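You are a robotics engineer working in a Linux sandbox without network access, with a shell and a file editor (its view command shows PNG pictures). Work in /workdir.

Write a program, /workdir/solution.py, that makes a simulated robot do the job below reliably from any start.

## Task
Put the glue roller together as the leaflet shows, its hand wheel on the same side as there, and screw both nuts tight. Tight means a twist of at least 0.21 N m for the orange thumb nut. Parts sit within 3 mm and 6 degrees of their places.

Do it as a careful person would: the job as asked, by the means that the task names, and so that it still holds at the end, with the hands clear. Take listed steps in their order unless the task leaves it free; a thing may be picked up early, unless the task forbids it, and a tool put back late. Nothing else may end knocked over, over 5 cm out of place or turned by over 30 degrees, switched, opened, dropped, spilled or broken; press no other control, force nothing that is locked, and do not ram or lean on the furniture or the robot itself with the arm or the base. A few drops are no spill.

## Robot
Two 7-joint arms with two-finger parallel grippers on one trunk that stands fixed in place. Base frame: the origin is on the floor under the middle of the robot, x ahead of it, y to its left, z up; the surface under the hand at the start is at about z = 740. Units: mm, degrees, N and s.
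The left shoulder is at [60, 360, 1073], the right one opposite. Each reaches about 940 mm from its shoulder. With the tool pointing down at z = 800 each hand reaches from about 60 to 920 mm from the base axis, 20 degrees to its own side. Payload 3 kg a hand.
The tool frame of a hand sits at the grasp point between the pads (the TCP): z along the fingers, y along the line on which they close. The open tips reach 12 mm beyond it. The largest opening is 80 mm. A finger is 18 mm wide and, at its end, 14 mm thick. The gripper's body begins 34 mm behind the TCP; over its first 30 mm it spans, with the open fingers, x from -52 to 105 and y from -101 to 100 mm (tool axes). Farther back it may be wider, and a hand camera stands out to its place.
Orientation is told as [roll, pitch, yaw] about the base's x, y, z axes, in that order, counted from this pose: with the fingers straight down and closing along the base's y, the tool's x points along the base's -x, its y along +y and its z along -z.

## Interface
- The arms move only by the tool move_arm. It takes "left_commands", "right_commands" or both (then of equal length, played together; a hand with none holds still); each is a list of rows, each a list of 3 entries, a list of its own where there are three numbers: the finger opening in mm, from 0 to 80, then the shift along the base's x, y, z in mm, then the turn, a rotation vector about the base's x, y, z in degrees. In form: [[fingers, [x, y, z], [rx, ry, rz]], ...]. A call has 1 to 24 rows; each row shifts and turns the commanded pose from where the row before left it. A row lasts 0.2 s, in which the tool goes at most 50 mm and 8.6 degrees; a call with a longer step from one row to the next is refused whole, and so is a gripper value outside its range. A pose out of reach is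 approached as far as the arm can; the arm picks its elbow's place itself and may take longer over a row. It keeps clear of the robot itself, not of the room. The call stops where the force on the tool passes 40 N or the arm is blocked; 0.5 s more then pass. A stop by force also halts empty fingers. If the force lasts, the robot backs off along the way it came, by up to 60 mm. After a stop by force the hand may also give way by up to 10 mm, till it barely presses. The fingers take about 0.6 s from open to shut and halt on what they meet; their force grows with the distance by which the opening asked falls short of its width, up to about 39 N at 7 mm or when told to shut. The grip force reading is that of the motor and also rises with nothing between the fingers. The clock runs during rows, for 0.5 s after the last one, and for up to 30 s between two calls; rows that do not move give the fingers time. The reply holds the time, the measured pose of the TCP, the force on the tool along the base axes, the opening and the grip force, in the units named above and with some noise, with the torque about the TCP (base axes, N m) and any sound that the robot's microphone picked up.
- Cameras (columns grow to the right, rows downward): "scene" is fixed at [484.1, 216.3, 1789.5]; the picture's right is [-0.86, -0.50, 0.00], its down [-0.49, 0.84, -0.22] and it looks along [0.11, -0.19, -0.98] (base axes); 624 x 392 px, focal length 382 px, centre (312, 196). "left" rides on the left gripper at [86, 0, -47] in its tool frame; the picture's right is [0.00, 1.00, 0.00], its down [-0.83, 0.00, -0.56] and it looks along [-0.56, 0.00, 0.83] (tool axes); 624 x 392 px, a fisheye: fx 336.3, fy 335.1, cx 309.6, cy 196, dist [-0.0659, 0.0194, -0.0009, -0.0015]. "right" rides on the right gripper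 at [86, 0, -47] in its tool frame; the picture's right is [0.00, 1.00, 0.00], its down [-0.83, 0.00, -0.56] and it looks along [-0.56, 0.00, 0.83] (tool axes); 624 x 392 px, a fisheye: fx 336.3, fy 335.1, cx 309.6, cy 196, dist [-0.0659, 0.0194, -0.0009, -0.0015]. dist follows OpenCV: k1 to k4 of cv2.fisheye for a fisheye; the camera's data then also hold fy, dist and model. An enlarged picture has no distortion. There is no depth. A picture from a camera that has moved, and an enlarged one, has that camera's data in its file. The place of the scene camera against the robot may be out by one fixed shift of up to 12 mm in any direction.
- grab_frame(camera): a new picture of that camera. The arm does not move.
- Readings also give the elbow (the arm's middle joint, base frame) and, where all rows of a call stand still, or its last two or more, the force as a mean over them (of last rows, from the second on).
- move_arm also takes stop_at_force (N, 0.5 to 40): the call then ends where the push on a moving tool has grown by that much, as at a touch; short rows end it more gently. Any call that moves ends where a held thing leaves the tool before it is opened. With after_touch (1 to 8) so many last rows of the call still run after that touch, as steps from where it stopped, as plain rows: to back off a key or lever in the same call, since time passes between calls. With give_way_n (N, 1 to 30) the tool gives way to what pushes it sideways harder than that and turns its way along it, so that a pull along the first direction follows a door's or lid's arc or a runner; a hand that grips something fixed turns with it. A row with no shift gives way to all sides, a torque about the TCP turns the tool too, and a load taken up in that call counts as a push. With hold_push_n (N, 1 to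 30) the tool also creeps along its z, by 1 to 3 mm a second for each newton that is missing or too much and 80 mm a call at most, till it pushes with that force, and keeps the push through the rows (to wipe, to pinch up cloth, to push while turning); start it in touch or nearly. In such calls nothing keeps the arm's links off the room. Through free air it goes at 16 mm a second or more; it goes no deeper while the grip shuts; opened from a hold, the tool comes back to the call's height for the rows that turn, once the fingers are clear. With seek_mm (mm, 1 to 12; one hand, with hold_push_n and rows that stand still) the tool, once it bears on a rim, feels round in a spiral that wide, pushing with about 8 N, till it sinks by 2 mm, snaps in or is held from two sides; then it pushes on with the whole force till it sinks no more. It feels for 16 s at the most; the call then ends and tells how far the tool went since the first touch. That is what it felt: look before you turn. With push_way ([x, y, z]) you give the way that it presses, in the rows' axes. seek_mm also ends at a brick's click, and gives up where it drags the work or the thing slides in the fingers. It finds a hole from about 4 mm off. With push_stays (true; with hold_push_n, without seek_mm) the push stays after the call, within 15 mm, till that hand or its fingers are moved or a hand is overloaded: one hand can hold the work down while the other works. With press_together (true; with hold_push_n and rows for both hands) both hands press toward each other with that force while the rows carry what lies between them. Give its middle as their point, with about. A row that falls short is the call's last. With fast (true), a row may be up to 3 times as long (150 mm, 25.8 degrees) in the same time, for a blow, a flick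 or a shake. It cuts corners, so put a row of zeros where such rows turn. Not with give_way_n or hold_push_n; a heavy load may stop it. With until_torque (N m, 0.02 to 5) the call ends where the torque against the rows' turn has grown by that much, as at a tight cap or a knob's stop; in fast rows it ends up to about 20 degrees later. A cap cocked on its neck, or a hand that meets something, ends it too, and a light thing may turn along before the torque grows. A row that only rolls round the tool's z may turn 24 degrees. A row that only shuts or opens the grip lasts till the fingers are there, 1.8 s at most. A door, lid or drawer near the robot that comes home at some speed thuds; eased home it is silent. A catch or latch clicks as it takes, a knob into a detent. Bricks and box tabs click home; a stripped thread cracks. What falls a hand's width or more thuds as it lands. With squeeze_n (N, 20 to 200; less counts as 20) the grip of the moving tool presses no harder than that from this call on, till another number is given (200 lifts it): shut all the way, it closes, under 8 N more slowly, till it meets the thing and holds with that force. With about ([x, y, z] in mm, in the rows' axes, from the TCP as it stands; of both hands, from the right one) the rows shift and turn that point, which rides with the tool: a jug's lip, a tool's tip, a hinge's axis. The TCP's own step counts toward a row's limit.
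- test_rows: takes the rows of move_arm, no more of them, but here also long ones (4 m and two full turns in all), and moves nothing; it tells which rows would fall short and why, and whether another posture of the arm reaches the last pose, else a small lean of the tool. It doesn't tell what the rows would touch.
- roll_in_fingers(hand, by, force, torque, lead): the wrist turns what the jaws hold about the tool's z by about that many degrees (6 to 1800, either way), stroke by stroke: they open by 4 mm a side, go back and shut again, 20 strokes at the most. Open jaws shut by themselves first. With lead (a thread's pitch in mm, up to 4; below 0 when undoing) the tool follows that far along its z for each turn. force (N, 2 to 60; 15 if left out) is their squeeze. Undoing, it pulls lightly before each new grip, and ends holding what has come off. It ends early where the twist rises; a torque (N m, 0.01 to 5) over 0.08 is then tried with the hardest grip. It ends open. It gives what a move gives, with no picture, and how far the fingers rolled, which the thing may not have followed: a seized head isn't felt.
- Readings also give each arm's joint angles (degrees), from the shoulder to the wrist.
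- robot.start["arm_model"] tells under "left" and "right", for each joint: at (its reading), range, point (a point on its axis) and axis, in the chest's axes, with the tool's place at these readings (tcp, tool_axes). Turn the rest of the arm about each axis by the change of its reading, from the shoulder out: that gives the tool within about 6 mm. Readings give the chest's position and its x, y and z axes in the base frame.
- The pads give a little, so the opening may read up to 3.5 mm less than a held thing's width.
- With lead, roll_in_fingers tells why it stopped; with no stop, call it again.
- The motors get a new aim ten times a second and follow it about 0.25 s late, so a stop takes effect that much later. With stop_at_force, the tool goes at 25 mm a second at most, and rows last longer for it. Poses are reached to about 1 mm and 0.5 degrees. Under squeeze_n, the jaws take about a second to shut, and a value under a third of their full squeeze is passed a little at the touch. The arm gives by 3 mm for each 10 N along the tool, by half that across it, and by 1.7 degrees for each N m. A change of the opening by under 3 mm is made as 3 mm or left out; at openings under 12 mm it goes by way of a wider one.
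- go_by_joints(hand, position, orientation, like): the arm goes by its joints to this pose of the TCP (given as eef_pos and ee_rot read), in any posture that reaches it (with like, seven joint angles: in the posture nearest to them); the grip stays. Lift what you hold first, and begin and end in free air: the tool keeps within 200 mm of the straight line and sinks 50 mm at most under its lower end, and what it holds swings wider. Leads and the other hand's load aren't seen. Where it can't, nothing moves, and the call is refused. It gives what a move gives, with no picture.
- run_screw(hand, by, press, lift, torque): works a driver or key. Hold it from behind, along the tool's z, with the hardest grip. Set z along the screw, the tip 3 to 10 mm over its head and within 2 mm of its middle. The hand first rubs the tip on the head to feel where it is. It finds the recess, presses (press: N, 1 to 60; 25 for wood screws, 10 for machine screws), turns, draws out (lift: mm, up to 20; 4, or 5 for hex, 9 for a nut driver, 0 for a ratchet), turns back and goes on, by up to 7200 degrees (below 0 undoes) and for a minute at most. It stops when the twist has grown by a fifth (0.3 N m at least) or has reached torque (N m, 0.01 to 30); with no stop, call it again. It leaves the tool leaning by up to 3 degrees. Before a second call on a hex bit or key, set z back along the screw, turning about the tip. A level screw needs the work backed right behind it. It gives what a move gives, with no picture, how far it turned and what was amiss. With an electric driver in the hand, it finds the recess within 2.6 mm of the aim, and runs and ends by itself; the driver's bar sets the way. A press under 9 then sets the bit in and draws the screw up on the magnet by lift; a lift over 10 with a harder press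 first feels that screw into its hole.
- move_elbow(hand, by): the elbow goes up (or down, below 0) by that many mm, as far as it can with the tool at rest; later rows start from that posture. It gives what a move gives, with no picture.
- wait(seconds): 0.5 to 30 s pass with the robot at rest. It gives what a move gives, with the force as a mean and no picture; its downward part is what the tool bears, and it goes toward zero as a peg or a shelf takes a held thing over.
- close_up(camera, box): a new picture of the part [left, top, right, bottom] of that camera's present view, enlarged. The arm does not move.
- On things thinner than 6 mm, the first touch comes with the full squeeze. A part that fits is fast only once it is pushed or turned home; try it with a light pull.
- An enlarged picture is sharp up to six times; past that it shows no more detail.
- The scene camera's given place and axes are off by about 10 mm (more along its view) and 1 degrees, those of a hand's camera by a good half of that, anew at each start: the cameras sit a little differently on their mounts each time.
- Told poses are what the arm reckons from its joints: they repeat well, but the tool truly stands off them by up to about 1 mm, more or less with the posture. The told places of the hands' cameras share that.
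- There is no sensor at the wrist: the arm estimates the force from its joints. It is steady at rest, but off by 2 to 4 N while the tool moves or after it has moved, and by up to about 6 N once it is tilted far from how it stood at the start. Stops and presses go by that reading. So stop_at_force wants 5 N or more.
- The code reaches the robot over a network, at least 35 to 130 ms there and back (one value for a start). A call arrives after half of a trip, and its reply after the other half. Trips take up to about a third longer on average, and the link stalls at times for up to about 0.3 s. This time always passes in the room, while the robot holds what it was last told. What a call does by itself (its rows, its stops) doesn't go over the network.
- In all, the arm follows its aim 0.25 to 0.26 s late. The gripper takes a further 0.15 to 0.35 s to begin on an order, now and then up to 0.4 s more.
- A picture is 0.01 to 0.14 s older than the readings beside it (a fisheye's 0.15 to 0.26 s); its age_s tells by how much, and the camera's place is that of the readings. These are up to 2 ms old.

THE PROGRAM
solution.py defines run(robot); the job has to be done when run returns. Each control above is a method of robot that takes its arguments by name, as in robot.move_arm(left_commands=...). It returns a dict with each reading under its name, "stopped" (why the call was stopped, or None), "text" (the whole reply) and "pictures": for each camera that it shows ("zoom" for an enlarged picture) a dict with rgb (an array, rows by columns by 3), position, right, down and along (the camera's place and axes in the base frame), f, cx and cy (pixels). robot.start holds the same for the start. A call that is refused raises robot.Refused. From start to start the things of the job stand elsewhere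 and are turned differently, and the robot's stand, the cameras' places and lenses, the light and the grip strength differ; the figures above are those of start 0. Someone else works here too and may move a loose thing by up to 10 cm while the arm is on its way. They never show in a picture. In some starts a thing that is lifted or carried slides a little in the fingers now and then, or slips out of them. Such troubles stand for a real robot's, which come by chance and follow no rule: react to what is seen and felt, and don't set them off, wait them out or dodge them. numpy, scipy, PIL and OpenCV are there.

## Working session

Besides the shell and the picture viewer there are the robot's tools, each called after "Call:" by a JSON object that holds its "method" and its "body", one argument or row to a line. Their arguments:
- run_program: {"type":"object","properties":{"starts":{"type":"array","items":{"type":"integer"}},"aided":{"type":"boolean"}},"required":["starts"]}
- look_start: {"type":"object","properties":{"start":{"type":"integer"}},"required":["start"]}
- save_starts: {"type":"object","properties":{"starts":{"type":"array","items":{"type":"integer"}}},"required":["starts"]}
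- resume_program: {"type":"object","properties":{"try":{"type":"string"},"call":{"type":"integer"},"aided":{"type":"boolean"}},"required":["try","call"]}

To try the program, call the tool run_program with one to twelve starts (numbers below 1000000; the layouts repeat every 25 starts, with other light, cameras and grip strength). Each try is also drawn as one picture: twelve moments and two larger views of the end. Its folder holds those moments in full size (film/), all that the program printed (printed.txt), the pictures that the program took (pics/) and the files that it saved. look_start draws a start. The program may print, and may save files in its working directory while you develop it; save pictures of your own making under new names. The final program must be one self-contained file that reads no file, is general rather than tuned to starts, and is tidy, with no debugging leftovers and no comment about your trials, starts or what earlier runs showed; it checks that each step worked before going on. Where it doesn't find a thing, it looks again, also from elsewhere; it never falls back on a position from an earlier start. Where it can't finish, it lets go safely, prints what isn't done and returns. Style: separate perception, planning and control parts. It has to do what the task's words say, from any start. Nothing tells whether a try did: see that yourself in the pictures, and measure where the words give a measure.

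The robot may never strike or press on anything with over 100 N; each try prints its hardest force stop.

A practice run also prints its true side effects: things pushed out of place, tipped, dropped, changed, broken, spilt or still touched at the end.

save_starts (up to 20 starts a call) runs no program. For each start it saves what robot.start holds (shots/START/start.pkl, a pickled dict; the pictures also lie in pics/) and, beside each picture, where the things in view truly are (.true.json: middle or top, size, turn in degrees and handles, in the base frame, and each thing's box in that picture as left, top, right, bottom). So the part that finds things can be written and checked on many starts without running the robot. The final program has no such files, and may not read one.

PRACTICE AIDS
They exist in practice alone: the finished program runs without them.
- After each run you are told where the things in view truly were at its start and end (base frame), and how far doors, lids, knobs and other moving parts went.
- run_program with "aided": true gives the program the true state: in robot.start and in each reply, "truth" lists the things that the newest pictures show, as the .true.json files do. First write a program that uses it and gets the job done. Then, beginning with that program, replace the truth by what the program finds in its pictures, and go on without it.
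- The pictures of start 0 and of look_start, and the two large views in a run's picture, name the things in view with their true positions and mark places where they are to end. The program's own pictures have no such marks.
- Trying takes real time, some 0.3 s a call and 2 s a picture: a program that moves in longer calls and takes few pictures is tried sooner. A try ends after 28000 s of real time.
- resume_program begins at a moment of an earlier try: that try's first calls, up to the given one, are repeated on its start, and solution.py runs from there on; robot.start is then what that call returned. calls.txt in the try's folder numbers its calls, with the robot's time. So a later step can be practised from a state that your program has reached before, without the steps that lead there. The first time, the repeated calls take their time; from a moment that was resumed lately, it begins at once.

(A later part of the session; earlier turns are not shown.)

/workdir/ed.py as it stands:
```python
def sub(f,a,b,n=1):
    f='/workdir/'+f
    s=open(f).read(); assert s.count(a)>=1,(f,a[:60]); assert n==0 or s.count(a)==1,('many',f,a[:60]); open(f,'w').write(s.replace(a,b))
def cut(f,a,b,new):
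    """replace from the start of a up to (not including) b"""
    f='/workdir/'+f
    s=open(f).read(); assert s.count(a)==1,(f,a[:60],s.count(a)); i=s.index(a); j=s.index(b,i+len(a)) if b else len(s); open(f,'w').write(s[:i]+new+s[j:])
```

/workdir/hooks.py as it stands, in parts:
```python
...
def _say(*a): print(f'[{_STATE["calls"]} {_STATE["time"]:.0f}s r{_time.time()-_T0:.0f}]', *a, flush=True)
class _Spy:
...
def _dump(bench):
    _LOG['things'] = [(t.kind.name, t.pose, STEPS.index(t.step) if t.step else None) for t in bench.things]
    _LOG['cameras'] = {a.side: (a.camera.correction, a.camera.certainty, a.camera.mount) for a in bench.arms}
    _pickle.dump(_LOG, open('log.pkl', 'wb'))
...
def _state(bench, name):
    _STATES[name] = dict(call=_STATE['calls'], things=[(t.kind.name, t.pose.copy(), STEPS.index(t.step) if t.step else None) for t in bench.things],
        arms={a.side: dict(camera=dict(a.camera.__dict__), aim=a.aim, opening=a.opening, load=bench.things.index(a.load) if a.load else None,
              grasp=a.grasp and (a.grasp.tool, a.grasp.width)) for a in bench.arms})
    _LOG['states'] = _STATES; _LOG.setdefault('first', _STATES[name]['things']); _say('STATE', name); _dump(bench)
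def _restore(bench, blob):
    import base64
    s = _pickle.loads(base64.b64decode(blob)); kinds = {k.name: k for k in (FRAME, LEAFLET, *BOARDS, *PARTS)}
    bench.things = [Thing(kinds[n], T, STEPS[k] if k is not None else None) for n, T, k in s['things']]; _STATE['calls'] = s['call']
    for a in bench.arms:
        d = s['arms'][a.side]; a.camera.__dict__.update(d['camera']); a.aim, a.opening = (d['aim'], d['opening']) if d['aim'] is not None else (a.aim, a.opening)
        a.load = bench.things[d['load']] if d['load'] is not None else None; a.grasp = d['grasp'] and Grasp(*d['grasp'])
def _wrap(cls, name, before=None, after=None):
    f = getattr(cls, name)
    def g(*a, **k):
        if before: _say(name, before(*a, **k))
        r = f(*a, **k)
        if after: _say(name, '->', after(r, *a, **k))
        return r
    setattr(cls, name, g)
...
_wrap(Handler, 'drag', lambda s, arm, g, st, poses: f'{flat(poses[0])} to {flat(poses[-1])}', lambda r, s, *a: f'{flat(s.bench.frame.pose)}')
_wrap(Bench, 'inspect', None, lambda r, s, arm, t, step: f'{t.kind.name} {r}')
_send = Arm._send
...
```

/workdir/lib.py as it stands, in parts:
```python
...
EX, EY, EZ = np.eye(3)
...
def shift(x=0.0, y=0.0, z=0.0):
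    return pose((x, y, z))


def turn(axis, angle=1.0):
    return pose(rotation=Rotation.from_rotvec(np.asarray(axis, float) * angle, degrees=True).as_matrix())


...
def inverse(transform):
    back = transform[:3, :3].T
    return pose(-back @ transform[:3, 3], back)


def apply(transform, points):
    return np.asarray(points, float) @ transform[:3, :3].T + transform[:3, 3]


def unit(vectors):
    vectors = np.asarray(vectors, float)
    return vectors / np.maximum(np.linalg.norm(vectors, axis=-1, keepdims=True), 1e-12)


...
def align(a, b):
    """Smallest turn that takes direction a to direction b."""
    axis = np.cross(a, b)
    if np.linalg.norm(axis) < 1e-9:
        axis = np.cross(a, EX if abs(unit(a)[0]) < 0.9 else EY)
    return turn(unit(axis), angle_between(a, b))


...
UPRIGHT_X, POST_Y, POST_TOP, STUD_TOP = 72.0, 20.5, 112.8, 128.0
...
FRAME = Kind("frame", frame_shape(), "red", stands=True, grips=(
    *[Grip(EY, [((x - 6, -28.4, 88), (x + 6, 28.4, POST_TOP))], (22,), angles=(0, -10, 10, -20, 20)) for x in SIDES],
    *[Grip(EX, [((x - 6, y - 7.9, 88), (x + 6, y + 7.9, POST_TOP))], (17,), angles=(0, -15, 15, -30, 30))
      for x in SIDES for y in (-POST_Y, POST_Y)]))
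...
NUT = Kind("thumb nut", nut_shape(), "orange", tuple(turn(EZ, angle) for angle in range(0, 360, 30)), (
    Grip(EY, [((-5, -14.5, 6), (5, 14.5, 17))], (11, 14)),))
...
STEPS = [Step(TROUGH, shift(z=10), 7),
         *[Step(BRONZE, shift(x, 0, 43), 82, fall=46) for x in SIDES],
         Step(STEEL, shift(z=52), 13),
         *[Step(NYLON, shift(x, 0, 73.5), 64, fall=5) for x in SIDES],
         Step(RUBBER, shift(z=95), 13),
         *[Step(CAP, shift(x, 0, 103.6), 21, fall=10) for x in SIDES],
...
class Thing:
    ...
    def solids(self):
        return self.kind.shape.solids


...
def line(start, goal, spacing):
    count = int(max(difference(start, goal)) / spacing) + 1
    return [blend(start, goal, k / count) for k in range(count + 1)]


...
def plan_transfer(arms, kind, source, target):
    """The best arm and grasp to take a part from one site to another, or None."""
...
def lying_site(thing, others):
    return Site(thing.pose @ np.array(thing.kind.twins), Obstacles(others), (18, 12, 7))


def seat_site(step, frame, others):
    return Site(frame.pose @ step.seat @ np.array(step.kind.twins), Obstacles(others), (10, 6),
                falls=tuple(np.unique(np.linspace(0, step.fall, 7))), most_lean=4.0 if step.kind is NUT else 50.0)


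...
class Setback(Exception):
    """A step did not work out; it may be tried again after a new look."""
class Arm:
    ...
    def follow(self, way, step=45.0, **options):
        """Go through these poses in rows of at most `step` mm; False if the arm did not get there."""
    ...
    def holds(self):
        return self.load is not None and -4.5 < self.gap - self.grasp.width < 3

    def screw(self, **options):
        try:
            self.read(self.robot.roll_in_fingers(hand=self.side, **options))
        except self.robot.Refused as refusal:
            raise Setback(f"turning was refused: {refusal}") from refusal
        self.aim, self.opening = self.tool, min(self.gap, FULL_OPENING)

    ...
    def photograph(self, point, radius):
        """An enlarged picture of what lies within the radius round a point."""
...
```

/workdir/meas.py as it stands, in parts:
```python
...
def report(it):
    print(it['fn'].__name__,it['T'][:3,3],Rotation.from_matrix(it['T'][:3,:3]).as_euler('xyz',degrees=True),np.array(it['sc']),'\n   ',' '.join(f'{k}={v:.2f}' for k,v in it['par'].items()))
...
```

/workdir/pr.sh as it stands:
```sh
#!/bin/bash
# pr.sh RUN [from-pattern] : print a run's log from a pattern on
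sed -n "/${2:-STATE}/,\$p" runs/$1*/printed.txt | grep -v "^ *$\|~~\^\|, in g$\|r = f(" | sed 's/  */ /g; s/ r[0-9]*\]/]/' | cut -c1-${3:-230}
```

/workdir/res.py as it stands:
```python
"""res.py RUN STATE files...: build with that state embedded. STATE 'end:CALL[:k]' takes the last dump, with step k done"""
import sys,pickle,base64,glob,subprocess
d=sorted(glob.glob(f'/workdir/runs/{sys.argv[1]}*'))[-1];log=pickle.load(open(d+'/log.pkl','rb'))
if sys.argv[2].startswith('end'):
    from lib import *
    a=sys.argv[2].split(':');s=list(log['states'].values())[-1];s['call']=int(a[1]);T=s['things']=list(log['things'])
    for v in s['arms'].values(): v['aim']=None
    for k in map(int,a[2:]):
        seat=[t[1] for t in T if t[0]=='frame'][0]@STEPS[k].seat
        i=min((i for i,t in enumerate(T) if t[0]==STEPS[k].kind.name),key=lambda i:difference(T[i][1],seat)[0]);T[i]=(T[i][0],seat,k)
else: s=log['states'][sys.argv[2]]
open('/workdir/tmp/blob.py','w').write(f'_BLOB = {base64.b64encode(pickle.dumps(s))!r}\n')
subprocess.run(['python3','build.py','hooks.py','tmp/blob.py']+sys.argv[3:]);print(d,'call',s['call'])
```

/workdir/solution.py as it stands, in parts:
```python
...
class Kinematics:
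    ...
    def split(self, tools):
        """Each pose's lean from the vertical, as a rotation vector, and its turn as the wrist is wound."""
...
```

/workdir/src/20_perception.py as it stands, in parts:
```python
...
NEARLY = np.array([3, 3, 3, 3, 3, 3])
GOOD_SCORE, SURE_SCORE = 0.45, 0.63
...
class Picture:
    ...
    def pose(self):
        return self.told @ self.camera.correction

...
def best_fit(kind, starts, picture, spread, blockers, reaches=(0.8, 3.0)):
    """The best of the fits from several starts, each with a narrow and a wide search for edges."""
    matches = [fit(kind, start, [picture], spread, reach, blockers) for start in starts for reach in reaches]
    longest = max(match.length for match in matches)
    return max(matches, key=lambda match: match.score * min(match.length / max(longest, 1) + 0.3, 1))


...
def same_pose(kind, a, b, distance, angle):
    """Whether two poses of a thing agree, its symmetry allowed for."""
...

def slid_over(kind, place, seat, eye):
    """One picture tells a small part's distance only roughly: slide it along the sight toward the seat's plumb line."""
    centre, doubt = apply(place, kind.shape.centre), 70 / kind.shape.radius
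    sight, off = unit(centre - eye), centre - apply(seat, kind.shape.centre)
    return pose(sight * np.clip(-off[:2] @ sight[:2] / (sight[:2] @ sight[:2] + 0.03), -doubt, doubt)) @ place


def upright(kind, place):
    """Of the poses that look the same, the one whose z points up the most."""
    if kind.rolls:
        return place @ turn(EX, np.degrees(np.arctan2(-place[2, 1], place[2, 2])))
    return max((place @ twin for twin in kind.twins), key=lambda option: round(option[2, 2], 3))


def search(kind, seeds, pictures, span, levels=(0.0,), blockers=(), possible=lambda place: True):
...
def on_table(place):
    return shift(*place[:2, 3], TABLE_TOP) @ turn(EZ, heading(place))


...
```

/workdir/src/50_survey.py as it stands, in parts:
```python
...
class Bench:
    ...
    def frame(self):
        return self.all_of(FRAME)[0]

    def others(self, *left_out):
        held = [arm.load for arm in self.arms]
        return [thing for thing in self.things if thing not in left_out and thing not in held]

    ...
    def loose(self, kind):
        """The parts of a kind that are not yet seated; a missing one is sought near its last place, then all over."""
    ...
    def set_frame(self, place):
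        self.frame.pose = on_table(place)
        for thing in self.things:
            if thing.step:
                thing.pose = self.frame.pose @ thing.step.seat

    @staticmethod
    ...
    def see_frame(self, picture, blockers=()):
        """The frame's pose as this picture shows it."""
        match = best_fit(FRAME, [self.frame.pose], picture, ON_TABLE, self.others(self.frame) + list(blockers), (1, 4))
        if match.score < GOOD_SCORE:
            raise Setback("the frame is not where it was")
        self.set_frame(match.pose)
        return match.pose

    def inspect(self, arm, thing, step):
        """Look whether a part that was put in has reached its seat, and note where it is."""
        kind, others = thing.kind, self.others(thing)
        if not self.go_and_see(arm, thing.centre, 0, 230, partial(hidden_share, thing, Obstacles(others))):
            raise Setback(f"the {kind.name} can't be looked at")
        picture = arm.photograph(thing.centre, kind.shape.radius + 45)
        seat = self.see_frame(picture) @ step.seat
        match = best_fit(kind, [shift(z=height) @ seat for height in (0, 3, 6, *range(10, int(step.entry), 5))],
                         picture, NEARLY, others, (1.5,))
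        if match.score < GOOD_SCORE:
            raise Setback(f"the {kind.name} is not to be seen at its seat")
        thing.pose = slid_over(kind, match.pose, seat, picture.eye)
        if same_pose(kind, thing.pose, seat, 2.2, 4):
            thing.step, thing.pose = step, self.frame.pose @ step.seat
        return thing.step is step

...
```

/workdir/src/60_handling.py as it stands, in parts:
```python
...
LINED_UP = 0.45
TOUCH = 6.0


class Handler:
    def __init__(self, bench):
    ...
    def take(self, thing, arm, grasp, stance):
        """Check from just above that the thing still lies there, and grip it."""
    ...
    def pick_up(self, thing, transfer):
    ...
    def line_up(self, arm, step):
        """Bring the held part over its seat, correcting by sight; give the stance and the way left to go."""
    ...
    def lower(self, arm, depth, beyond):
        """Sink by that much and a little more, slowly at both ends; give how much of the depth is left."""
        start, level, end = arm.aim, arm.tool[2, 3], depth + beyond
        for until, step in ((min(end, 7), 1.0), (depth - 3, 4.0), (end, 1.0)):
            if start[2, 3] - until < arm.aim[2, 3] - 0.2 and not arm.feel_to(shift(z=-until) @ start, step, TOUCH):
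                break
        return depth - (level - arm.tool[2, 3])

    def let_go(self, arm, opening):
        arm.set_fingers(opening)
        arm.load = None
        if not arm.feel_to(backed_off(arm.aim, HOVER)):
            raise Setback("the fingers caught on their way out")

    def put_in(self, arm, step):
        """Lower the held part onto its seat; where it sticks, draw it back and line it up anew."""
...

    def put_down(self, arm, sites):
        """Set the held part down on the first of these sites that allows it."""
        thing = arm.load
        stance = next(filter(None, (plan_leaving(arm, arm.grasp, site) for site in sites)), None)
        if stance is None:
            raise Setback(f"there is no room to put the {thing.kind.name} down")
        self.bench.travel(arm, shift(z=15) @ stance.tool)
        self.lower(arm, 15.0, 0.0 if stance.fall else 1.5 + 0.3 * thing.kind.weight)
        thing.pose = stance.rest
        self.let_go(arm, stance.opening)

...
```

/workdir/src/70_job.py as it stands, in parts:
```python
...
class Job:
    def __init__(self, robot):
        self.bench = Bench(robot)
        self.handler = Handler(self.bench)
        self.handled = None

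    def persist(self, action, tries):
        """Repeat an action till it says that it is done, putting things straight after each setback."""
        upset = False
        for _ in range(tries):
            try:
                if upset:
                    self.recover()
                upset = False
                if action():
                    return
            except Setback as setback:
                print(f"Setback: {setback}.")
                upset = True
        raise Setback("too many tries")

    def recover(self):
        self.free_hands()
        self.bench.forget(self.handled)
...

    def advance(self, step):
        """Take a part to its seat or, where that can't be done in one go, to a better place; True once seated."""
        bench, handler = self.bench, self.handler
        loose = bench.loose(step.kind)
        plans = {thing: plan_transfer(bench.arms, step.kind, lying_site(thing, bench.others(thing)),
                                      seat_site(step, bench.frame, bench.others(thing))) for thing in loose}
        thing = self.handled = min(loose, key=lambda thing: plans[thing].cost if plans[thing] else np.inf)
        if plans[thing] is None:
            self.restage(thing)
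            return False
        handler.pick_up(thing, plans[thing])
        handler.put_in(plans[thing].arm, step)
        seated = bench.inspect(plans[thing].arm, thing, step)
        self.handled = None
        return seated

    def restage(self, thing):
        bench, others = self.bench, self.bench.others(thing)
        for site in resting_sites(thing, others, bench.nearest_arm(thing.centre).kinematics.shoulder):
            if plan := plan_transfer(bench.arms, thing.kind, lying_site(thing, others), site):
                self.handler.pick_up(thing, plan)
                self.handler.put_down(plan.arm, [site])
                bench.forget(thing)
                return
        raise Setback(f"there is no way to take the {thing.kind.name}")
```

```bash
cd /workdir && ./pr.sh 019 "." 700 | grep -v "best frame\|^left_\|elbow\|chest\|joint angles" | sed 's/tint [0-9.]* //'
```

```text
[491 0s] take bridge bar [ 731.2 -322.7 752. ] right w18 tcp[ 0. 0. 12.5] lean 0 open 36 cost 2.1+0.6
[496 908s] best bridge bar p[0] 0.79 seen 1.00 [ 730.8 -323.2 752. ] [ 0.1 0.3 -123.4] n1 moved [ 0.6 -0. 0. ] [ 0.1 0.3 -0.1]
[500 914s] take -> gap 16.7 F[ 1.7 0.2 -0.3] M[ 0. 0.2 -0.1] tcp[ 0.7 -0. 12. ]
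[504 918s] best bridge bar p[1] 0.77 seen 0.83 [ 730.1 -323.1 791. ] [ 0.1 0.2 -123.4] n1 moved [ 0.7 -1. -0.5] [ 0.1 -0. -0.1]
[504 918s] pick_up -> gap 16.7 F[ 0.2 -0.3 -0.9] M[ 0.1 0.1 -0.2] tcp[-0. 1. 12.5] [ -0.2 -0.2 -89.9] x[-0.5 -0.8 -0. ]
[507 924s] best bridge bar p[2] 0.77 seen 0.84 [659. 63.1 899.4] [ 0.1 -0.2 118.6] n1 moved [-0. 0.2 0.1] [ 0. -0. -0.1]
[507 924s] misfit -> [ -0.6 1. -25. ] [-0.1 -0.3 -0.3]
[511 928s] best bridge bar p[3] 0.78 seen 0.84 [658.1 63.9 874.5] [ 0.2 0.4 118.1] n1 moved [-0. -0. -0.1] [ 0. -0. -0.2]
[511 928s] misfit -> [-0.1 0.2 -0. ] [ 0.4 -0.1 0.2]
[511 928s] line_up -> bridge bar lean 0 fall 1.0 open 28 cost 0.9 depth 17.0
[514 933s] lower -> 17.0 left 0.2 F[ 0.6 0.4 -0.3]
[519 939s] best bridge bar p[4] 0.98 seen 0.81 [660. 64.9 854.5] [ 1.4 4. -62. ] n5 moved [-0.2 1.5 -1.8] [ 1.3 4.1 -0.3]
[519 939s] inspect -> bridge bar False
[519 939s] take bridge bar [659.1 64.2 856.4] left w18 tcp[ 0. -16. 12.5] lean 4 open 36 cost 2.5+1.1
[526 961s] best bridge bar p[5] 0.76 seen 0.96 [657.3 65. 857. ] [ 0.4 0.8 -62. ] n1 moved [-1.6 -1.2 0.5] [-1. -3.3 0.1]
[530 966s] take -> gap 16.7 F[0.3 0.3 2. ] M[-0.2 -0.1 0.1] tcp[ 0.6 16.2 11.8]
[534 970s] best bridge bar p[6] 0.78 seen 0.84 [657.8 64.7 897.2] [ -0.1 0.3 -61.9] n1 moved [ 0.5 0.2 -1.8] [-0.1 0. -0.3]
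[534 970s] pick_up -> gap 16.7 F[ 0.6 -0.3 0.2] M[-0.1 -0.1 0. ] tcp[ 0. 16. 13.6] [ 0.1 -0.1 90.3] x[ 0.5 -0.9 -0. ]
[537 973s] best bridge bar p[7] 0.78 seen 0.84 [658.6 64.1 899.1] [ 0. -0.2 -61.9] n1 moved [-0.1 0. -0. ] [-0.1 -0. -0.3]
[537 973s] misfit -> [ -1.9 0.7 -24. ] [ 0.1 0.1 -0. ]
[541 977s] best bridge bar p[8] 0.77 seen 0.84 [656.7 64.3 874.8] [ 0.1 -0.2 -61.9] n1 moved [-0.1 0.1 -0. ] [ 0.1 -0. -0.4]
[541 977s] misfit -> [-0.2 0.5 0.2] [0.1 0.2 0.1]
[545 980s] best bridge bar p[9] 0.78 seen 0.84 [656.8 65.1 874.7] [ -0.1 0.3 -61.9] n1 moved [-0.1 -0. 0. ] [-0. -0. -0.3]
[545 980s] misfit -> [ 0. -0.4 0.4] [-0.3 -0.2 0. ]
[545 980s] line_up -> bridge bar lean 0 fall 0.0 open 28 cost 0.8 depth 17.6
[548 985s] lower -> 17.6 left -0.2 F[ 0.4 -0.7 4.1]
[553 991s] best bridge bar p[10] 1.01 seen 0.91 [657. 64.5 856.3] [ 0.3 -1.5 -62.2] n5 moved [ 0.2 0.1 -0.3] [ 0.4 -1.4 -0.5]
[553 991s] inspect -> bridge bar True
[553 991s] STATE step9
[553 991s] take bridge bar [ 714.9 -384.4 752. ] right w18 tcp[ 0. 0. 12.5] lean 0 open 36 cost 2.1+0.6
[559 1008s] best bridge bar p[11] 1.03 seen 0.91 [ 714.5 -384. 750.5] [ 1.1 -0.2 -90.1] n1 moved [-0.4 -0.4 -1.5] [ 1.1 -0.2 -0. ]
[563 1013s] take -> gap 16.7 F[ 1.9 -0.1 0.6] M[ 0.1 0.2 -0.1] tcp[ 0.5 -0.5 12.7]
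[567 1017s] best bridge bar p[12] 0.93 seen 0.84 [ 713.2 -384.2 791.2] [ 0.5 -0.1 -90.1] n1 moved [ 0.6 -1.3 -0.7] [ 0.5 -0. 0.1]
[567 1017s] pick_up -> gap 16.7 F[1.4 0.4 0.2] M[ 0. 0.2 -0. ] tcp[-0. 0.9 13.3] [-0.5 0.5 89.9] x[-0. -1. 0.]
[570 1023s] best bridge bar p[13] 0.83 seen 0.83 [725.7 -62.2 899.6] [ -0.2 0.2 -61.9] n1 moved [-0. -0.3 0.2] [-0.2 -0. 0. ]
[570 1023s] misfit -> [ 0.8 -0.9 -25. ] [-0.2 -0.4 0.1]
[574 1027s] best bridge bar p[14] 0.81 seen 0.84 [726.5 -63.2 874.6] [ 0. -0.1 -61.6] n1 moved [ 0. -0. -0.] [ 0.1 -0. -0.1]
[574 1027s] misfit -> [-0.3 0.2 -0.2] [ 0. -0. -0.3]
[574 1027s] line_up -> bridge bar lean 1 fall 0.0 open 28 cost 0.8 depth 18.2
[577 1032s] lower -> 18.2 left 0.6 F[ 0.4 -0.3 4.8]
[582 1040s] best bridge bar p[15] 0.99 seen 0.86 [727.7 -63.3 855.9] [ 0.7 -2.5 -61.9] n5 moved [ 0.7 0.8 -0.7] [ 0.7 -2.4 -0. ]
[582 1040s] inspect -> bridge bar True
[582 1040s] STATE step10
[582 1040s] take thumb nut [ 621.3 -331.4 756.5] right w29 tcp[ 0. 0. 18.3] lean 0 open 47 cost 1.4+1.0
[587 1051s] best thumb nut p[16] 0.87 seen 1.00 [ 621. -331.1 747.4] [ -0. 0. -135.] n1 moved [-0. -0.4 -0.6] [-0. 0. 0.2]
[591 1057s] take -> gap 27.9 F[1.4 0.6 0.9] M[-0. 0.1 -0.1] tcp[ 0.1 -0.4 18.5]
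[595 1061s] best thumb nut p[17] 0.79 seen 0.87 [ 621.5 -331.4 786.9] [ 0.2 0. -165.2] n1 moved [ 0.2 -0.1 -0.4] [ 0.1 0.1 -0.2]
[595 1061s] pick_up -> gap 27.9 F[1.6 0. 1.5] M[ 0. 0.2 -0.2] tcp[-0.1 -0.2 18.9] [ 0. -0. -89.8] x[-1. -0.3 -0. ]
[598 1067s] best thumb nut p[18] 0.69 seen 0.87 [676.3 73.3 895.2] [ 0. -0.1 148.5] n1 moved [-0.1 0.2 0. ] [ 0.1 0. -0.1]
[598 1067s] misfit -> [ -0. -0.1 -24.1] [-0. -0.2 0. ]
[602 1071s] best thumb nut p[19] 0.68 seen 0.87 [676.9 73.5 871.6] [ -0. -0.1 148.5] n1 moved [-0. -0.1 -0.1] [-0. 0. -0.1]
[602 1071s] misfit -> [-0.5 -0.3 -0.9] [-0.1 -0.1 -0.1]
[606 1074s] best thumb nut p[20] 0.69 seen 0.87 [676.2 72.7 870.2] [ 0.1 -0.1 148.6] n1 moved [0. 0.2 0.1] [ 0.1 0. -0.1]
[606 1074s] misfit -> [0.3 0.8 0. ] [-0. -0.1 -0.2]
[610 1077s] best thumb nut p[21] 0.68 seen 0.87 [676.6 74.1 870.3] [ 0.1 0.4 148. ] n1 moved [-0. -0.1 -0. ] [-0. 0. -0.1]
[610 1077s] misfit -> [-0.3 -0.5 0.3] [0.2 0.3 0.5]
[610 1077s] line_up -> thumb nut lean 0 fall 0.0 open 39 cost 0.8 depth 9.7
[610 1077s] STATE lined
[611 1080s] STOPPED move_arm stopped in row 8 (right hand): touch
[612 1082s] STOPPED move_arm stopped in row 5 (right hand): touch
[612 1082s] lower -> 9.7 left 6.4 F[1.2 0.3 1.5]
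[614 1083s] best thumb nut p[22] 0.50 seen 0.87 [675.8 73.1 867.2] [ 0.1 0.2 148. ] n1 moved [-0.1 1. -0.1] [ 0. -0.1 -0.1]
[614 1083s] best thumb nut p[22] 0.51 seen 0.87 [676. 73.2 867. ] [ 0.3 0.2 148. ] n46 moved [-0. -0.2 -0.2] [0.2 0. 0. ]
[614 1083s] misfit -> [ 0.1 0.2 -6.5] [ 0. 0.5 150.4]
[614 1083s] STATE touch
time: 1113.2
right_eef_pos: [675.8, 73.6, 885.4]
right_ee_rot: [-0.6, 0.1, 57.8]
right_contact_force: [0.9, 0.2, -1.3]
right_mean force: [0.94, 0.14, -1.31]
right_moment: [-0.12, 0.13, -0.09]
right_finger_gap: 43.3
right_grip_force: 0.0
fingers rolled: 360.0
strokes: 4
[617 1114s] best thumb nut p[23] 0.73 seen 1.00 [676.1 73.4 865.8] [ 0.1 -0. -68.8] n12 moved [-0.2 0. 5. ] [ 0.1 -0. -7.3]
time: 1144.3
right_eef_pos: [676.0, 74.3, 884.5]
right_ee_rot: [-1.4, 0.1, 57.2]
right_contact_force: [0.4, -1.1, 0.1]
right_mean force: [0.31, -0.93, 0.11]
right_moment: [0.01, 0.14, -0.04]
right_finger_gap: 42.5
right_grip_force: 0.0
fingers rolled: 360.0
strokes: 4
[620 1146s] best thumb nut p[24] 0.70 seen 1.00 [676. 73.7 865.1] [ 0.1 -0.1 -40.3] n12 moved [ 0.3 -1.2 4.3] [ 0.1 -0.1 23.5]
time: 1211.8
right_eef_pos: [676.2, 73.5, 880.9]
right_ee_rot: [0.3, -0.9, -73.4]
right_contact_force: [1.6, 0.2, 1.1]
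right_mean force: [1.59, 0.38, 1.25]
right_moment: [-0.04, 0.3, -0.05]
right_finger_gap: 42.5
right_grip_force: 0.1
fingers rolled: 1030.0
strokes: 7
[623 1213s] best thumb nut p[25] 0.72 seen 1.00 [676.3 74.7 861.9] [ 0.2 -0.2 -50.5] n12 moved [-0.2 -0.1 1.6] [ 0.1 -0.1 11.3]
[624 1262s] STOPPED roll_in_fingers the twist at the wrist rose to the torque asked for
time: 1262.2
right_eef_pos: [675.9, 73.8, 880.1]
right_ee_rot: [-0.3, 0.7, 97.2]
right_contact_force: [-0.4, 0.1, 0.5]
right_mean force: [-0.56, 0.31, 0.28]
right_moment: [-0.08, 0.0, -0.13]
right_finger_gap: 42.5
right_grip_force: 0.1
fingers rolled: 403.0
strokes: 5
stopped: the twist at the wrist rose to the torque asked for
[626 1263s] best thumb nut p[26] 0.78 seen 1.00 [676.4 73.2 860.9] [ 0.1 -0.2 -45.6] n12 moved [ 0.3 -0.2 0.6] [ 0. -0.2 15.8]
```

```bash
cd /workdir && cat > ex_t.py <<'E'
def run(robot):
    import numpy as np
    def brief(r):
        keep = [l for l in r['text'].split('\n') if l.strip() and not any(w in l for w in ('left_', 'elbow', 'chest', 'joint angles', 'force:', 'eef_pos'))]
        print(' | '.join(keep)[:420])
    print([t for t in robot.start.get('truth', []) if 'nut' in t['name']])
    robot.move_arm(right_commands=[[0, [0, 0, 0], [0, 0, 0]]])
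    for k in range(10):
        r = robot.move_arm(right_commands=[[0, [0, 0, 0], [0, 0, -1.0 if k > 1 else 0]]] + [[0, [0, 0, 0], [0, 0, 0]]] * 3)
        print(k, r['right_ee_rot'], r['right_moment'], r['right_finger_gap'], r['right_grip_force'], [l for l in r['text'].split('\n') if 'sound' in l])
        if abs(r['right_moment'][2]) > 0.55: break
    robot.move_arm(right_commands=[[42, [0, 0, 0], [0, 0, 0]]])
    for torque in (0.3, 0.45, 0.6, 0.8, 1.2):
        r = robot.roll_in_fingers(hand='right', by=90, lead=1.0, torque=torque); brief(r)
    r = robot.grab_frame(camera='right')
    print([t for t in r.get('truth', []) if 'nut' in t['name']])
E
cp ex_t.py solution.py
```

```text
(no output)
```

Call:
{"method": "resume_program", "body": {
  "try": "019_start10",
  "call": 626,
  "aided": true
}}

```text
start 10: the program ran to its end; ended at 1347 s after 18 calls; force stops 0; side effects: none; picture: runs/020_start10/film.png
truly, at the start (base frame, mm): glue roller frame middle [746.0, -38.0, 804.0], turned -93.0 degrees; glue trough middle [621.0, 350.0, 763.0], turned -135.0 degrees; steel glue roller middle [805.0, 252.0, 778.0], turned -94.0 degrees; rubber pressure roller middle [718.0, 270.0, 772.0], turned -94.0 degrees; bronze bottom bearing middle [684.0, -249.0, 757.0], turned 119.0 degrees; tall nylon bearing middle [857.0, -61.0, 761.0], turned 43.0 degrees; blue cap bearing middle [857.0, -248.0, 750.0], turned 4.0 degrees; bridge bar middle [729.0, -322.0, 752.0], turned -123.0 degrees; bronze bottom bearing middle [566.0, -344.0, 753.0], turned -167.0 degrees; tall nylon bearing middle [778.0, -247.0, 769.0], turned -143.0 degrees; blue cap bearing middle [878.0, -353.0, 749.0], turned 76.0 degrees; bridge bar middle [713.0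, -383.0, 752.0], turned -90.0 degrees; feed table middle [620.0, -228.0, 760.0], turned -90.0 degrees; orange thumb nut middle [620.0, -330.0, 756.0], turned -90.0 degrees; orange thumb nut middle [597.0, -423.0, 752.0], turned -16.0 degrees; roller board middle [715.0, 260.0, 761.0], turned -94.0 degrees
truly, at the end (base frame, mm): glue roller frame middle [675.0, -7.0, 804.0], turned -62.0 degrees; glue trough middle [691.0, 1.0, 765.0], turned -62.0 degrees; steel glue roller middle [697.0, -10.0, 792.0], turned -61.0 degrees; rubber pressure roller middle [691.0, 0.0, 835.0], turned -61.0 degrees; bronze bottom bearing middle [656.0, 65.0, 783.0], turned -61.0 degrees; tall nylon bearing middle [726.0, -62.0, 813.0], turned 119.0 degrees; blue cap bearing middle [726.0, -62.0, 844.0], turned -61.0 degrees; bridge bar middle [656.0, 65.0, 857.0], turned 118.0 degrees; tall nylon bearing middle [657.0, 64.0, 813.0], turned 119.0 degrees; blue cap bearing middle [657.0, 65.0, 844.0], turned 119.0 degrees; bridge bar middle [726.0, -62.0, 857.0], turned -61.0 degrees; feed table middle [620.0, -228.0, 760.0], turned -90.0 degrees; orange thumb nut middle [674.0, 74.0, 869.0], turned -164.0 degrees; orange thumb nut middle [597.0, -423.0, 752.0], turned -16.0 degrees; roller board middle [715.0, 260.0, 761.0], turned -94.0 degrees; glue roller leaflet middle [1004.0, 19.0, 873.0], turned -88.0 degrees
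[{'name': 'orange thumb nut', 'centre': [675.0, 74.0, 869.0], 'size': [30.0, 30.0, 17.0], 'yaw': -151.0, 'tilt': 0, 'foot_top_z': [861.0, 878.0]}]
0 [-0.2, 0.6, 97.2] [-0.03, 0.2, -0.26] 27.3 31.8 []
1 [-0.2, 0.6, 97.2] [0.06, -0.47, -0.1] 27.3 31.6 []
2 [-0.1, 0.6, 96.9] [0.18, -0.46, 0.08] 27.3 32.3 []
3 [-0.1, 0.6, 95.9] [0.02, 0.16, 0.04] 27.3 31.8 []
4 [-0.1, 0.7, 94.9] [0.11, -0.5, 0.24] 27.3 31.8 []
5 [-0.1, 0.6, 93.6] [0.03, 0.27, 0.06] 27.3 31.9 []
6 [-0.2, 0.8, 92.9] [0.27, -0.35, 0.4] 27.3 32.4 []
7 [-0.2, 0.8, 91.8] [0.21, 0.56, 0.03] 27.3 32.0 []
8 [-0.2, 0.7, 90.9] [0.21, 0.17, 0.37] 27.3 31.9 []
9 [-0.2, 0.7, 89.8] [0.2, 0.63, 0.08] 27.3 32.4 []
time: 1292.6 | right_ee_rot: [-0.2, 0.6, 87.5] | right_moment: [0.03, -0.03, -0.15] | right_finger_gap: 42.5 | fingers rolled: 1.0 | strokes: 2 | stopped: the twist at the wrist rose to the torque asked for
time: 1305.4 | right_ee_rot: [-0.2, 0.6, 85.0] | right_moment: [-0.06, 0.13, 0.03] | right_finger_gap: 42.5 | fingers rolled: 1.0 | strokes: 2 | stopped: the twist at the wrist rose to the torque asked for
time: 1315.2 | right_ee_rot: [-0.5, -0.2, -4.8] | right_moment: [0.02, 0.22, -0.09] | right_finger_gap: 42.5 | fingers rolled: 90.0 | strokes: 2
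time: 1331.9 | right_ee_rot: [-0.5, -0.4, -34.9] | right_moment: [-0.02, 0.12, -0.04] | right_finger_gap: 42.2 | fingers rolled: 90.0 | strokes: 2
time: 1347.1 | right_ee_rot: [-0.2, -0.6, -64.6] | right_moment: [-0.14, 0.12, -0.06] | right_finger_gap: 45.1 | fingers rolled: 90.0 | strokes: 2
[{'name': 'orange thumb nut', 'centre': [674.0, 74.0, 869.0], 'size': [30.0, 30.0, 17.0], 'yaw': -164.0, 'tilt': 0, 'foot_top_z': [861.0, 878.0]}]
```

```bash
cd /workdir && cut -c1-420 runs/020*/printed.txt
```

```text
[{'name': 'orange thumb nut', 'centre': [675.0, 74.0, 869.0], 'size': [30.0, 30.0, 17.0], 'yaw': -151.0, 'tilt': 0, 'foot_top_z': [861.0, 878.0]}]
0 [-0.2, 0.6, 97.2] [-0.03, 0.2, -0.26] 27.3 31.8 []
1 [-0.2, 0.6, 97.2] [0.06, -0.47, -0.1] 27.3 31.6 []
2 [-0.1, 0.6, 96.9] [0.18, -0.46, 0.08] 27.3 32.3 []
3 [-0.1, 0.6, 95.9] [0.02, 0.16, 0.04] 27.3 31.8 []
4 [-0.1, 0.7, 94.9] [0.11, -0.5, 0.24] 27.3 31.8 []
5 [-0.1, 0.6, 93.6] [0.03, 0.27, 0.06] 27.3 31.9 []
6 [-0.2, 0.8, 92.9] [0.27, -0.35, 0.4] 27.3 32.4 []
7 [-0.2, 0.8, 91.8] [0.21, 0.56, 0.03] 27.3 32.0 []
8 [-0.2, 0.7, 90.9] [0.21, 0.17, 0.37] 27.3 31.9 []
9 [-0.2, 0.7, 89.8] [0.2, 0.63, 0.08] 27.3 32.4 []
time: 1292.6 | right_ee_rot: [-0.2, 0.6, 87.5] | right_moment: [0.03, -0.03, -0.15] | right_finger_gap: 42.5 | fingers rolled: 1.0 | strokes: 2 | stopped: the twist at the wrist rose to the torque asked for
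time: 1305.4 | right_ee_rot: [-0.2, 0.6, 85.0] | right_moment: [-0.06, 0.13, 0.03] | right_finger_gap: 42.5 | fingers rolled: 1.0 | strokes: 2 | stopped: the twist at the wrist rose to the torque asked for
time: 1315.2 | right_ee_rot: [-0.5, -0.2, -4.8] | right_moment: [0.02, 0.22, -0.09] | right_finger_gap: 42.5 | fingers rolled: 90.0 | strokes: 2
time: 1331.9 | right_ee_rot: [-0.5, -0.4, -34.9] | right_moment: [-0.02, 0.12, -0.04] | right_finger_gap: 42.2 | fingers rolled: 90.0 | strokes: 2
time: 1347.1 | right_ee_rot: [-0.2, -0.6, -64.6] | right_moment: [-0.14, 0.12, -0.06] | right_finger_gap: 45.1 | fingers rolled: 90.0 | strokes: 2
[{'name': 'orange thumb nut', 'centre': [674.0, 74.0, 869.0], 'size': [30.0, 30.0, 17.0], 'yaw': -164.0, 'tilt': 0, 'foot_top_z': [861.0, 878.0]}]
```

```bash
cd /workdir && cat > tmp/e.py <<'E'
from ed import *
cut('src/20_perception.py','def slid_over(','def upright(','''def slid_over(kind, place, seat, eye):
    """One picture tells a small part's distance only roughly: slide it along the sight toward the seat's plumb line."""
    centre, doubt = apply(place, kind.shape.centre), 70 / kind.shape.radius
    sight, off = unit(centre - eye), centre - apply(seat, kind.shape.centre)
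    return pose(sight * np.clip(-off[:2] @ sight[:2] / (sight[:2] @ sight[:2] + 0.03), -doubt, doubt)) @ place


def sits_at(kind, place, seat):
    """Whether a part is at its seat, with no corner riding high on something."""
    corners = kind.shape.solids.corners
    return same_pose(kind, place, seat, 2.7, 6) and (apply(place, corners) - apply(seat, corners))[:, 2].max() < 2.6


''')
sub('src/50_survey.py','''        thing.pose = slid_over(kind, match.pose, seat, picture.eye)
        if same_pose(kind, thing.pose, seat, 2.2, 4):
''','''        thing.pose = slid_over(kind, match.pose, seat, picture.eye)
        if sits_at(kind, thing.pose, seat):
''')
sub('src/50_survey.py','''        self.frame.pose = on_table(place)
        for thing in self.things:
            if thing.step:
                thing.pose = self.frame.pose @ thing.step.seat
''','''        move = on_table(place) @ inverse(self.frame.pose)
        for thing in self.things:
            if thing.step or thing.kind is FRAME:
                thing.pose = move @ thing.pose
''')
sub('src/60_handling.py','''TOUCH = 6.0
''','''TOUCH = 6.0
THREAD_PITCH, THREAD_LENGTH = 1.0, STUD_TOP - POST_TOP - 8
SNUG, TIGHT = 0.3, 0.42
''')
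sub('src/60_handling.py','''    def put_down(self''','''    def set_on_stud(self, arm, step):
        _, depth = self.line_up(arm, step)
        if np.linalg.norm(arm.grasp.tool[:2, 3]) > 1.5:
            raise Setback("the thumb nut is not in the middle of the fingers")
        if abs(self.lower(arm, depth, 0.0) - THREAD_LENGTH + 0.5) > 1.8 or not arm.holds():
            raise Setback("the thumb nut did not come to rest on its stud")

    def screw_down(self, arm, thing, step):
        """Turn a nut that stands on its stud, between the fingers, till it is down on the bar and tight."""
        by = 450.0
        for _ in range(8):
            arm.screw(by=by, lead=THREAD_PITCH, torque=SNUG)
            arm.load, snug = None, bool(arm.stopped)
            height = self.centre_on_nut(arm, thing, step)
            if snug and height < 1.3:
                arm.screw(by=40, lead=THREAD_PITCH, torque=TIGHT)
                return self.let_go(arm, arm.opening)
            by = min(360 * max(height + 0.7, 0.5) / THREAD_PITCH, 1800)
        raise Setback("the thumb nut does not get tight")

    def centre_on_nut(self, arm, thing, step):
        """Bring the open fingers squarely round a nut on its stud; give its height over the bar."""
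        picture = arm.photograph(apply(arm.tool, 20 * EZ), 65)
        seat = self.bench.see_frame(picture) @ step.seat
        starts = [shift(z=height) @ seat @ turn(EZ, angle) for height in (0, 3, 6) for angle in (0, 10, 20)]
        match = best_fit(NUT, starts, picture, NEARLY, self.bench.others(thing), (1.5,))
        x, y, height = apply(inverse(seat), match.pose[:3, 3])
        if match.score < GOOD_SCORE or np.hypot(x, y) > 2.5:
            thing.step = None
            raise Setback("the thumb nut is not on its stud")
        thing.pose, thing.step, arm.aim = match.pose, step, picture.tool
        level = align(picture.tool[:3, 2], -EZ) @ picture.tool
        arm.follow([pose(apply(seat, (0, 0, height + arm.grasp.tool[2, 3])), level[:3, :3])], 3)
        return height

    def put_down(self''')
cut('src/70_job.py','    def advance(self','    def restage(','''    def advance(self, step):
        """Take a part to its seat or, where that can't be done in one go, to a better place; True once it is in."""
        bench, handler = self.bench, self.handler
        for thing in bench.things:
            if thing.step is step:
                return self.finish_nut(thing)
        plans = {thing: plan_transfer(bench.arms, step.kind, lying_site(thing, bench.others(thing)),
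                                      seat_site(step, bench.frame, bench.others(thing)))
                 for thing in bench.loose(step.kind)}
        thing = self.handled = min(plans, key=lambda thing: plans[thing].cost if plans[thing] else np.inf)
        if plans[thing] is None:
            self.restage(thing)
            return False
        arm = plans[thing].arm
        handler.pick_up(thing, plans[thing])
        if step.kind is NUT:
            handler.set_on_stud(arm, step)
            handler.screw_down(arm, thing, step)
            return True
        handler.put_in(arm, step)
        return bench.inspect(arm, thing, step)

    def finish_nut(self, thing):
        """Go back to a nut that is on its thread but not yet tight."""
        site = lying_site(thing, self.bench.others(thing))
        site.most_lean = 4.0
        plan = plan_transfer(self.bench.arms, NUT, site, site)
        if plan is None:
            raise Setback("the thumb nut is out of reach")
        self.handler.take(thing, plan.arm, plan.grasp, plan.take)
        plan.arm.load = None
        self.handler.screw_down(plan.arm, thing, thing.step)
        return True

''')
sub('src/70_job.py','''        self.handled = None

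    def persist''','''        self.handled = None
        self.steps_left = list(STEPS)

    def do(self):
        self.persist(self.bench.survey, 3)
        self.persist(self.bring_frame_near, 8)
        for step in STEPS:
            self.persist(partial(self.advance, step), 10)
            self.steps_left.remove(step)

    def withdraw(self):
        """Set down whatever is held, and take the hands away."""
        for action in (self.free_hands, *(partial(self.bench.park, arm) for arm in self.bench.arms)):
            try:
                action()
            except Setback as setback:
                print(f"Setback: {setback}.")

    def persist''')
open('/workdir/src/70_job.py','a').write('''

def run(robot):
    job = Job(robot)
    try:
        job.do()
    except Setback as setback:
        print(f"Giving up: {setback}.")
    job.withdraw()
    if job.steps_left:
        print("Not done: " + ", ".join(step.kind.name for step in job.steps_left) + ".")
    else:
        print("The glue roller is put together and both nuts are tight.")
''')
sub('hooks.py',"_wrap(Bench, 'inspect'","""_wrap(Handler, 'centre_on_nut', None, lambda r, *a: f'{r:.1f}')
_wrap(Arm, 'screw', None, lambda r, s, **k: f"{k['by']:.0f} {k['torque']} " + ' '.join(l for l in s.report.split('\\n') if l.startswith(('fingers rolled', 'strokes'))) + f' F{s.force}')
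_wrap(Bench, 'inspect'""")
E
python3 tmp/e.py
cat > ex_job.py <<'E'
def run(robot):
    job = Job(_Spy(robot)); bench = job.bench
    try:
        if '_BLOB' in globals(): _restore(bench, _BLOB)
        else: job.persist(bench.survey, 3)
        _state(bench, 'surveyed')
        if not any(t.step for t in bench.things): job.persist(job.bring_frame_near, 8)
        _state(bench, 'dragged')
        for k, step in enumerate(STEPS):
            if not any(t.step is step for t in bench.things):
                job.persist(partial(job.advance, step), 10 if '_BLOB' not in globals() else 6)
                _state(bench, f'step{k}')
            job.steps_left.remove(step)
    except Exception:
        _tb.print_exc(file=_sys.stdout, limit=-3)
    try: job.withdraw()
    except Exception: _tb.print_exc(file=_sys.stdout, limit=-3)
    _dump(bench)
    print(' ' * 2600)
    _say('left', len(job.steps_left))
E
./py res.py 019 step10 ex_job.py
```

```text
/workdir/runs/019_start10 call 582
```

Call:
{"method": "resume_program", "body": {
  "try": "019_start10",
  "call": 582
}}

```text
start 10: the program ran to its end; ended at 1653 s after 171 calls; force stops 0; side effects: none; picture: runs/021_start10/film.png
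truly, at the start (base frame, mm): glue roller frame middle [746.0, -38.0, 804.0], turned -93.0 degrees; glue trough middle [621.0, 350.0, 763.0], turned -135.0 degrees; steel glue roller middle [805.0, 252.0, 778.0], turned -94.0 degrees; rubber pressure roller middle [718.0, 270.0, 772.0], turned -94.0 degrees; bronze bottom bearing middle [684.0, -249.0, 757.0], turned 119.0 degrees; tall nylon bearing middle [857.0, -61.0, 761.0], turned 43.0 degrees; blue cap bearing middle [857.0, -248.0, 750.0], turned 4.0 degrees; bridge bar middle [729.0, -322.0, 752.0], turned -123.0 degrees; bronze bottom bearing middle [566.0, -344.0, 753.0], turned -167.0 degrees; tall nylon bearing middle [778.0, -247.0, 769.0], turned -143.0 degrees; blue cap bearing middle [878.0, -353.0, 749.0], turned 76.0 degrees; bridge bar middle [713.0, -383.0, 752.0], turned -90.0 degrees; feed table middle [620.0, -228.0, 760.0], turned -90.0 degrees; orange thumb nut middle [620.0, -330.0, 756.0], turned -90.0 degrees; orange thumb nut middle [597.0, -423.0, 752.0], turned -16.0 degrees; roller board middle [715.0, 260.0, 761.0], turned -94.0 degrees
truly, at the end (base frame, mm): glue roller frame middle [675.0, -8.0, 804.0], turned -62.0 degrees; glue trough middle [690.0, 0.0, 765.0], turned -62.0 degrees; steel glue roller middle [697.0, -11.0, 792.0], turned -61.0 degrees; rubber pressure roller middle [691.0, 0.0, 835.0], turned -61.0 degrees; bronze bottom bearing middle [656.0, 64.0, 783.0], turned -61.0 degrees; tall nylon bearing middle [725.0, -63.0, 813.0], turned 119.0 degrees; blue cap bearing middle [725.0, -63.0, 844.0], turned -61.0 degrees; bridge bar middle [656.0, 64.0, 857.0], turned 118.0 degrees; bronze bottom bearing middle [725.0, -63.0, 783.0], turned -61.0 degrees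; tall nylon bearing middle [656.0, 64.0, 813.0], turned 119.0 degrees; blue cap bearing middle [657.0, 64.0, 844.0], turned 119.0 degrees; bridge bar middle [725.0, -62.0, 857.0], turned -62.0 degrees; feed table middle [640.0, -27.0, 817.0], turned -62.0 degrees; orange thumb nut middle [674.0, 74.0, 869.0], turned -158.0 degrees; orange thumb nut middle [743.0, -53.0, 869.0], turned 172.0 degrees
                                                                                                                                                                                                                                                                                                                                                                                                                                                                                                                                                                                                                                                                                                                                                                                                                                                                                                                                                                                                                                                                                                                                                                                                                                                                                                                                                                                                                                                                                                                                                                                                                                                                                                                                                                                                                                                                                                                                                                                                                                                                             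                                                                                                                                                                                                                                                                                                                                                                                                                                                                                              
[753 1653s r751] left 0
```

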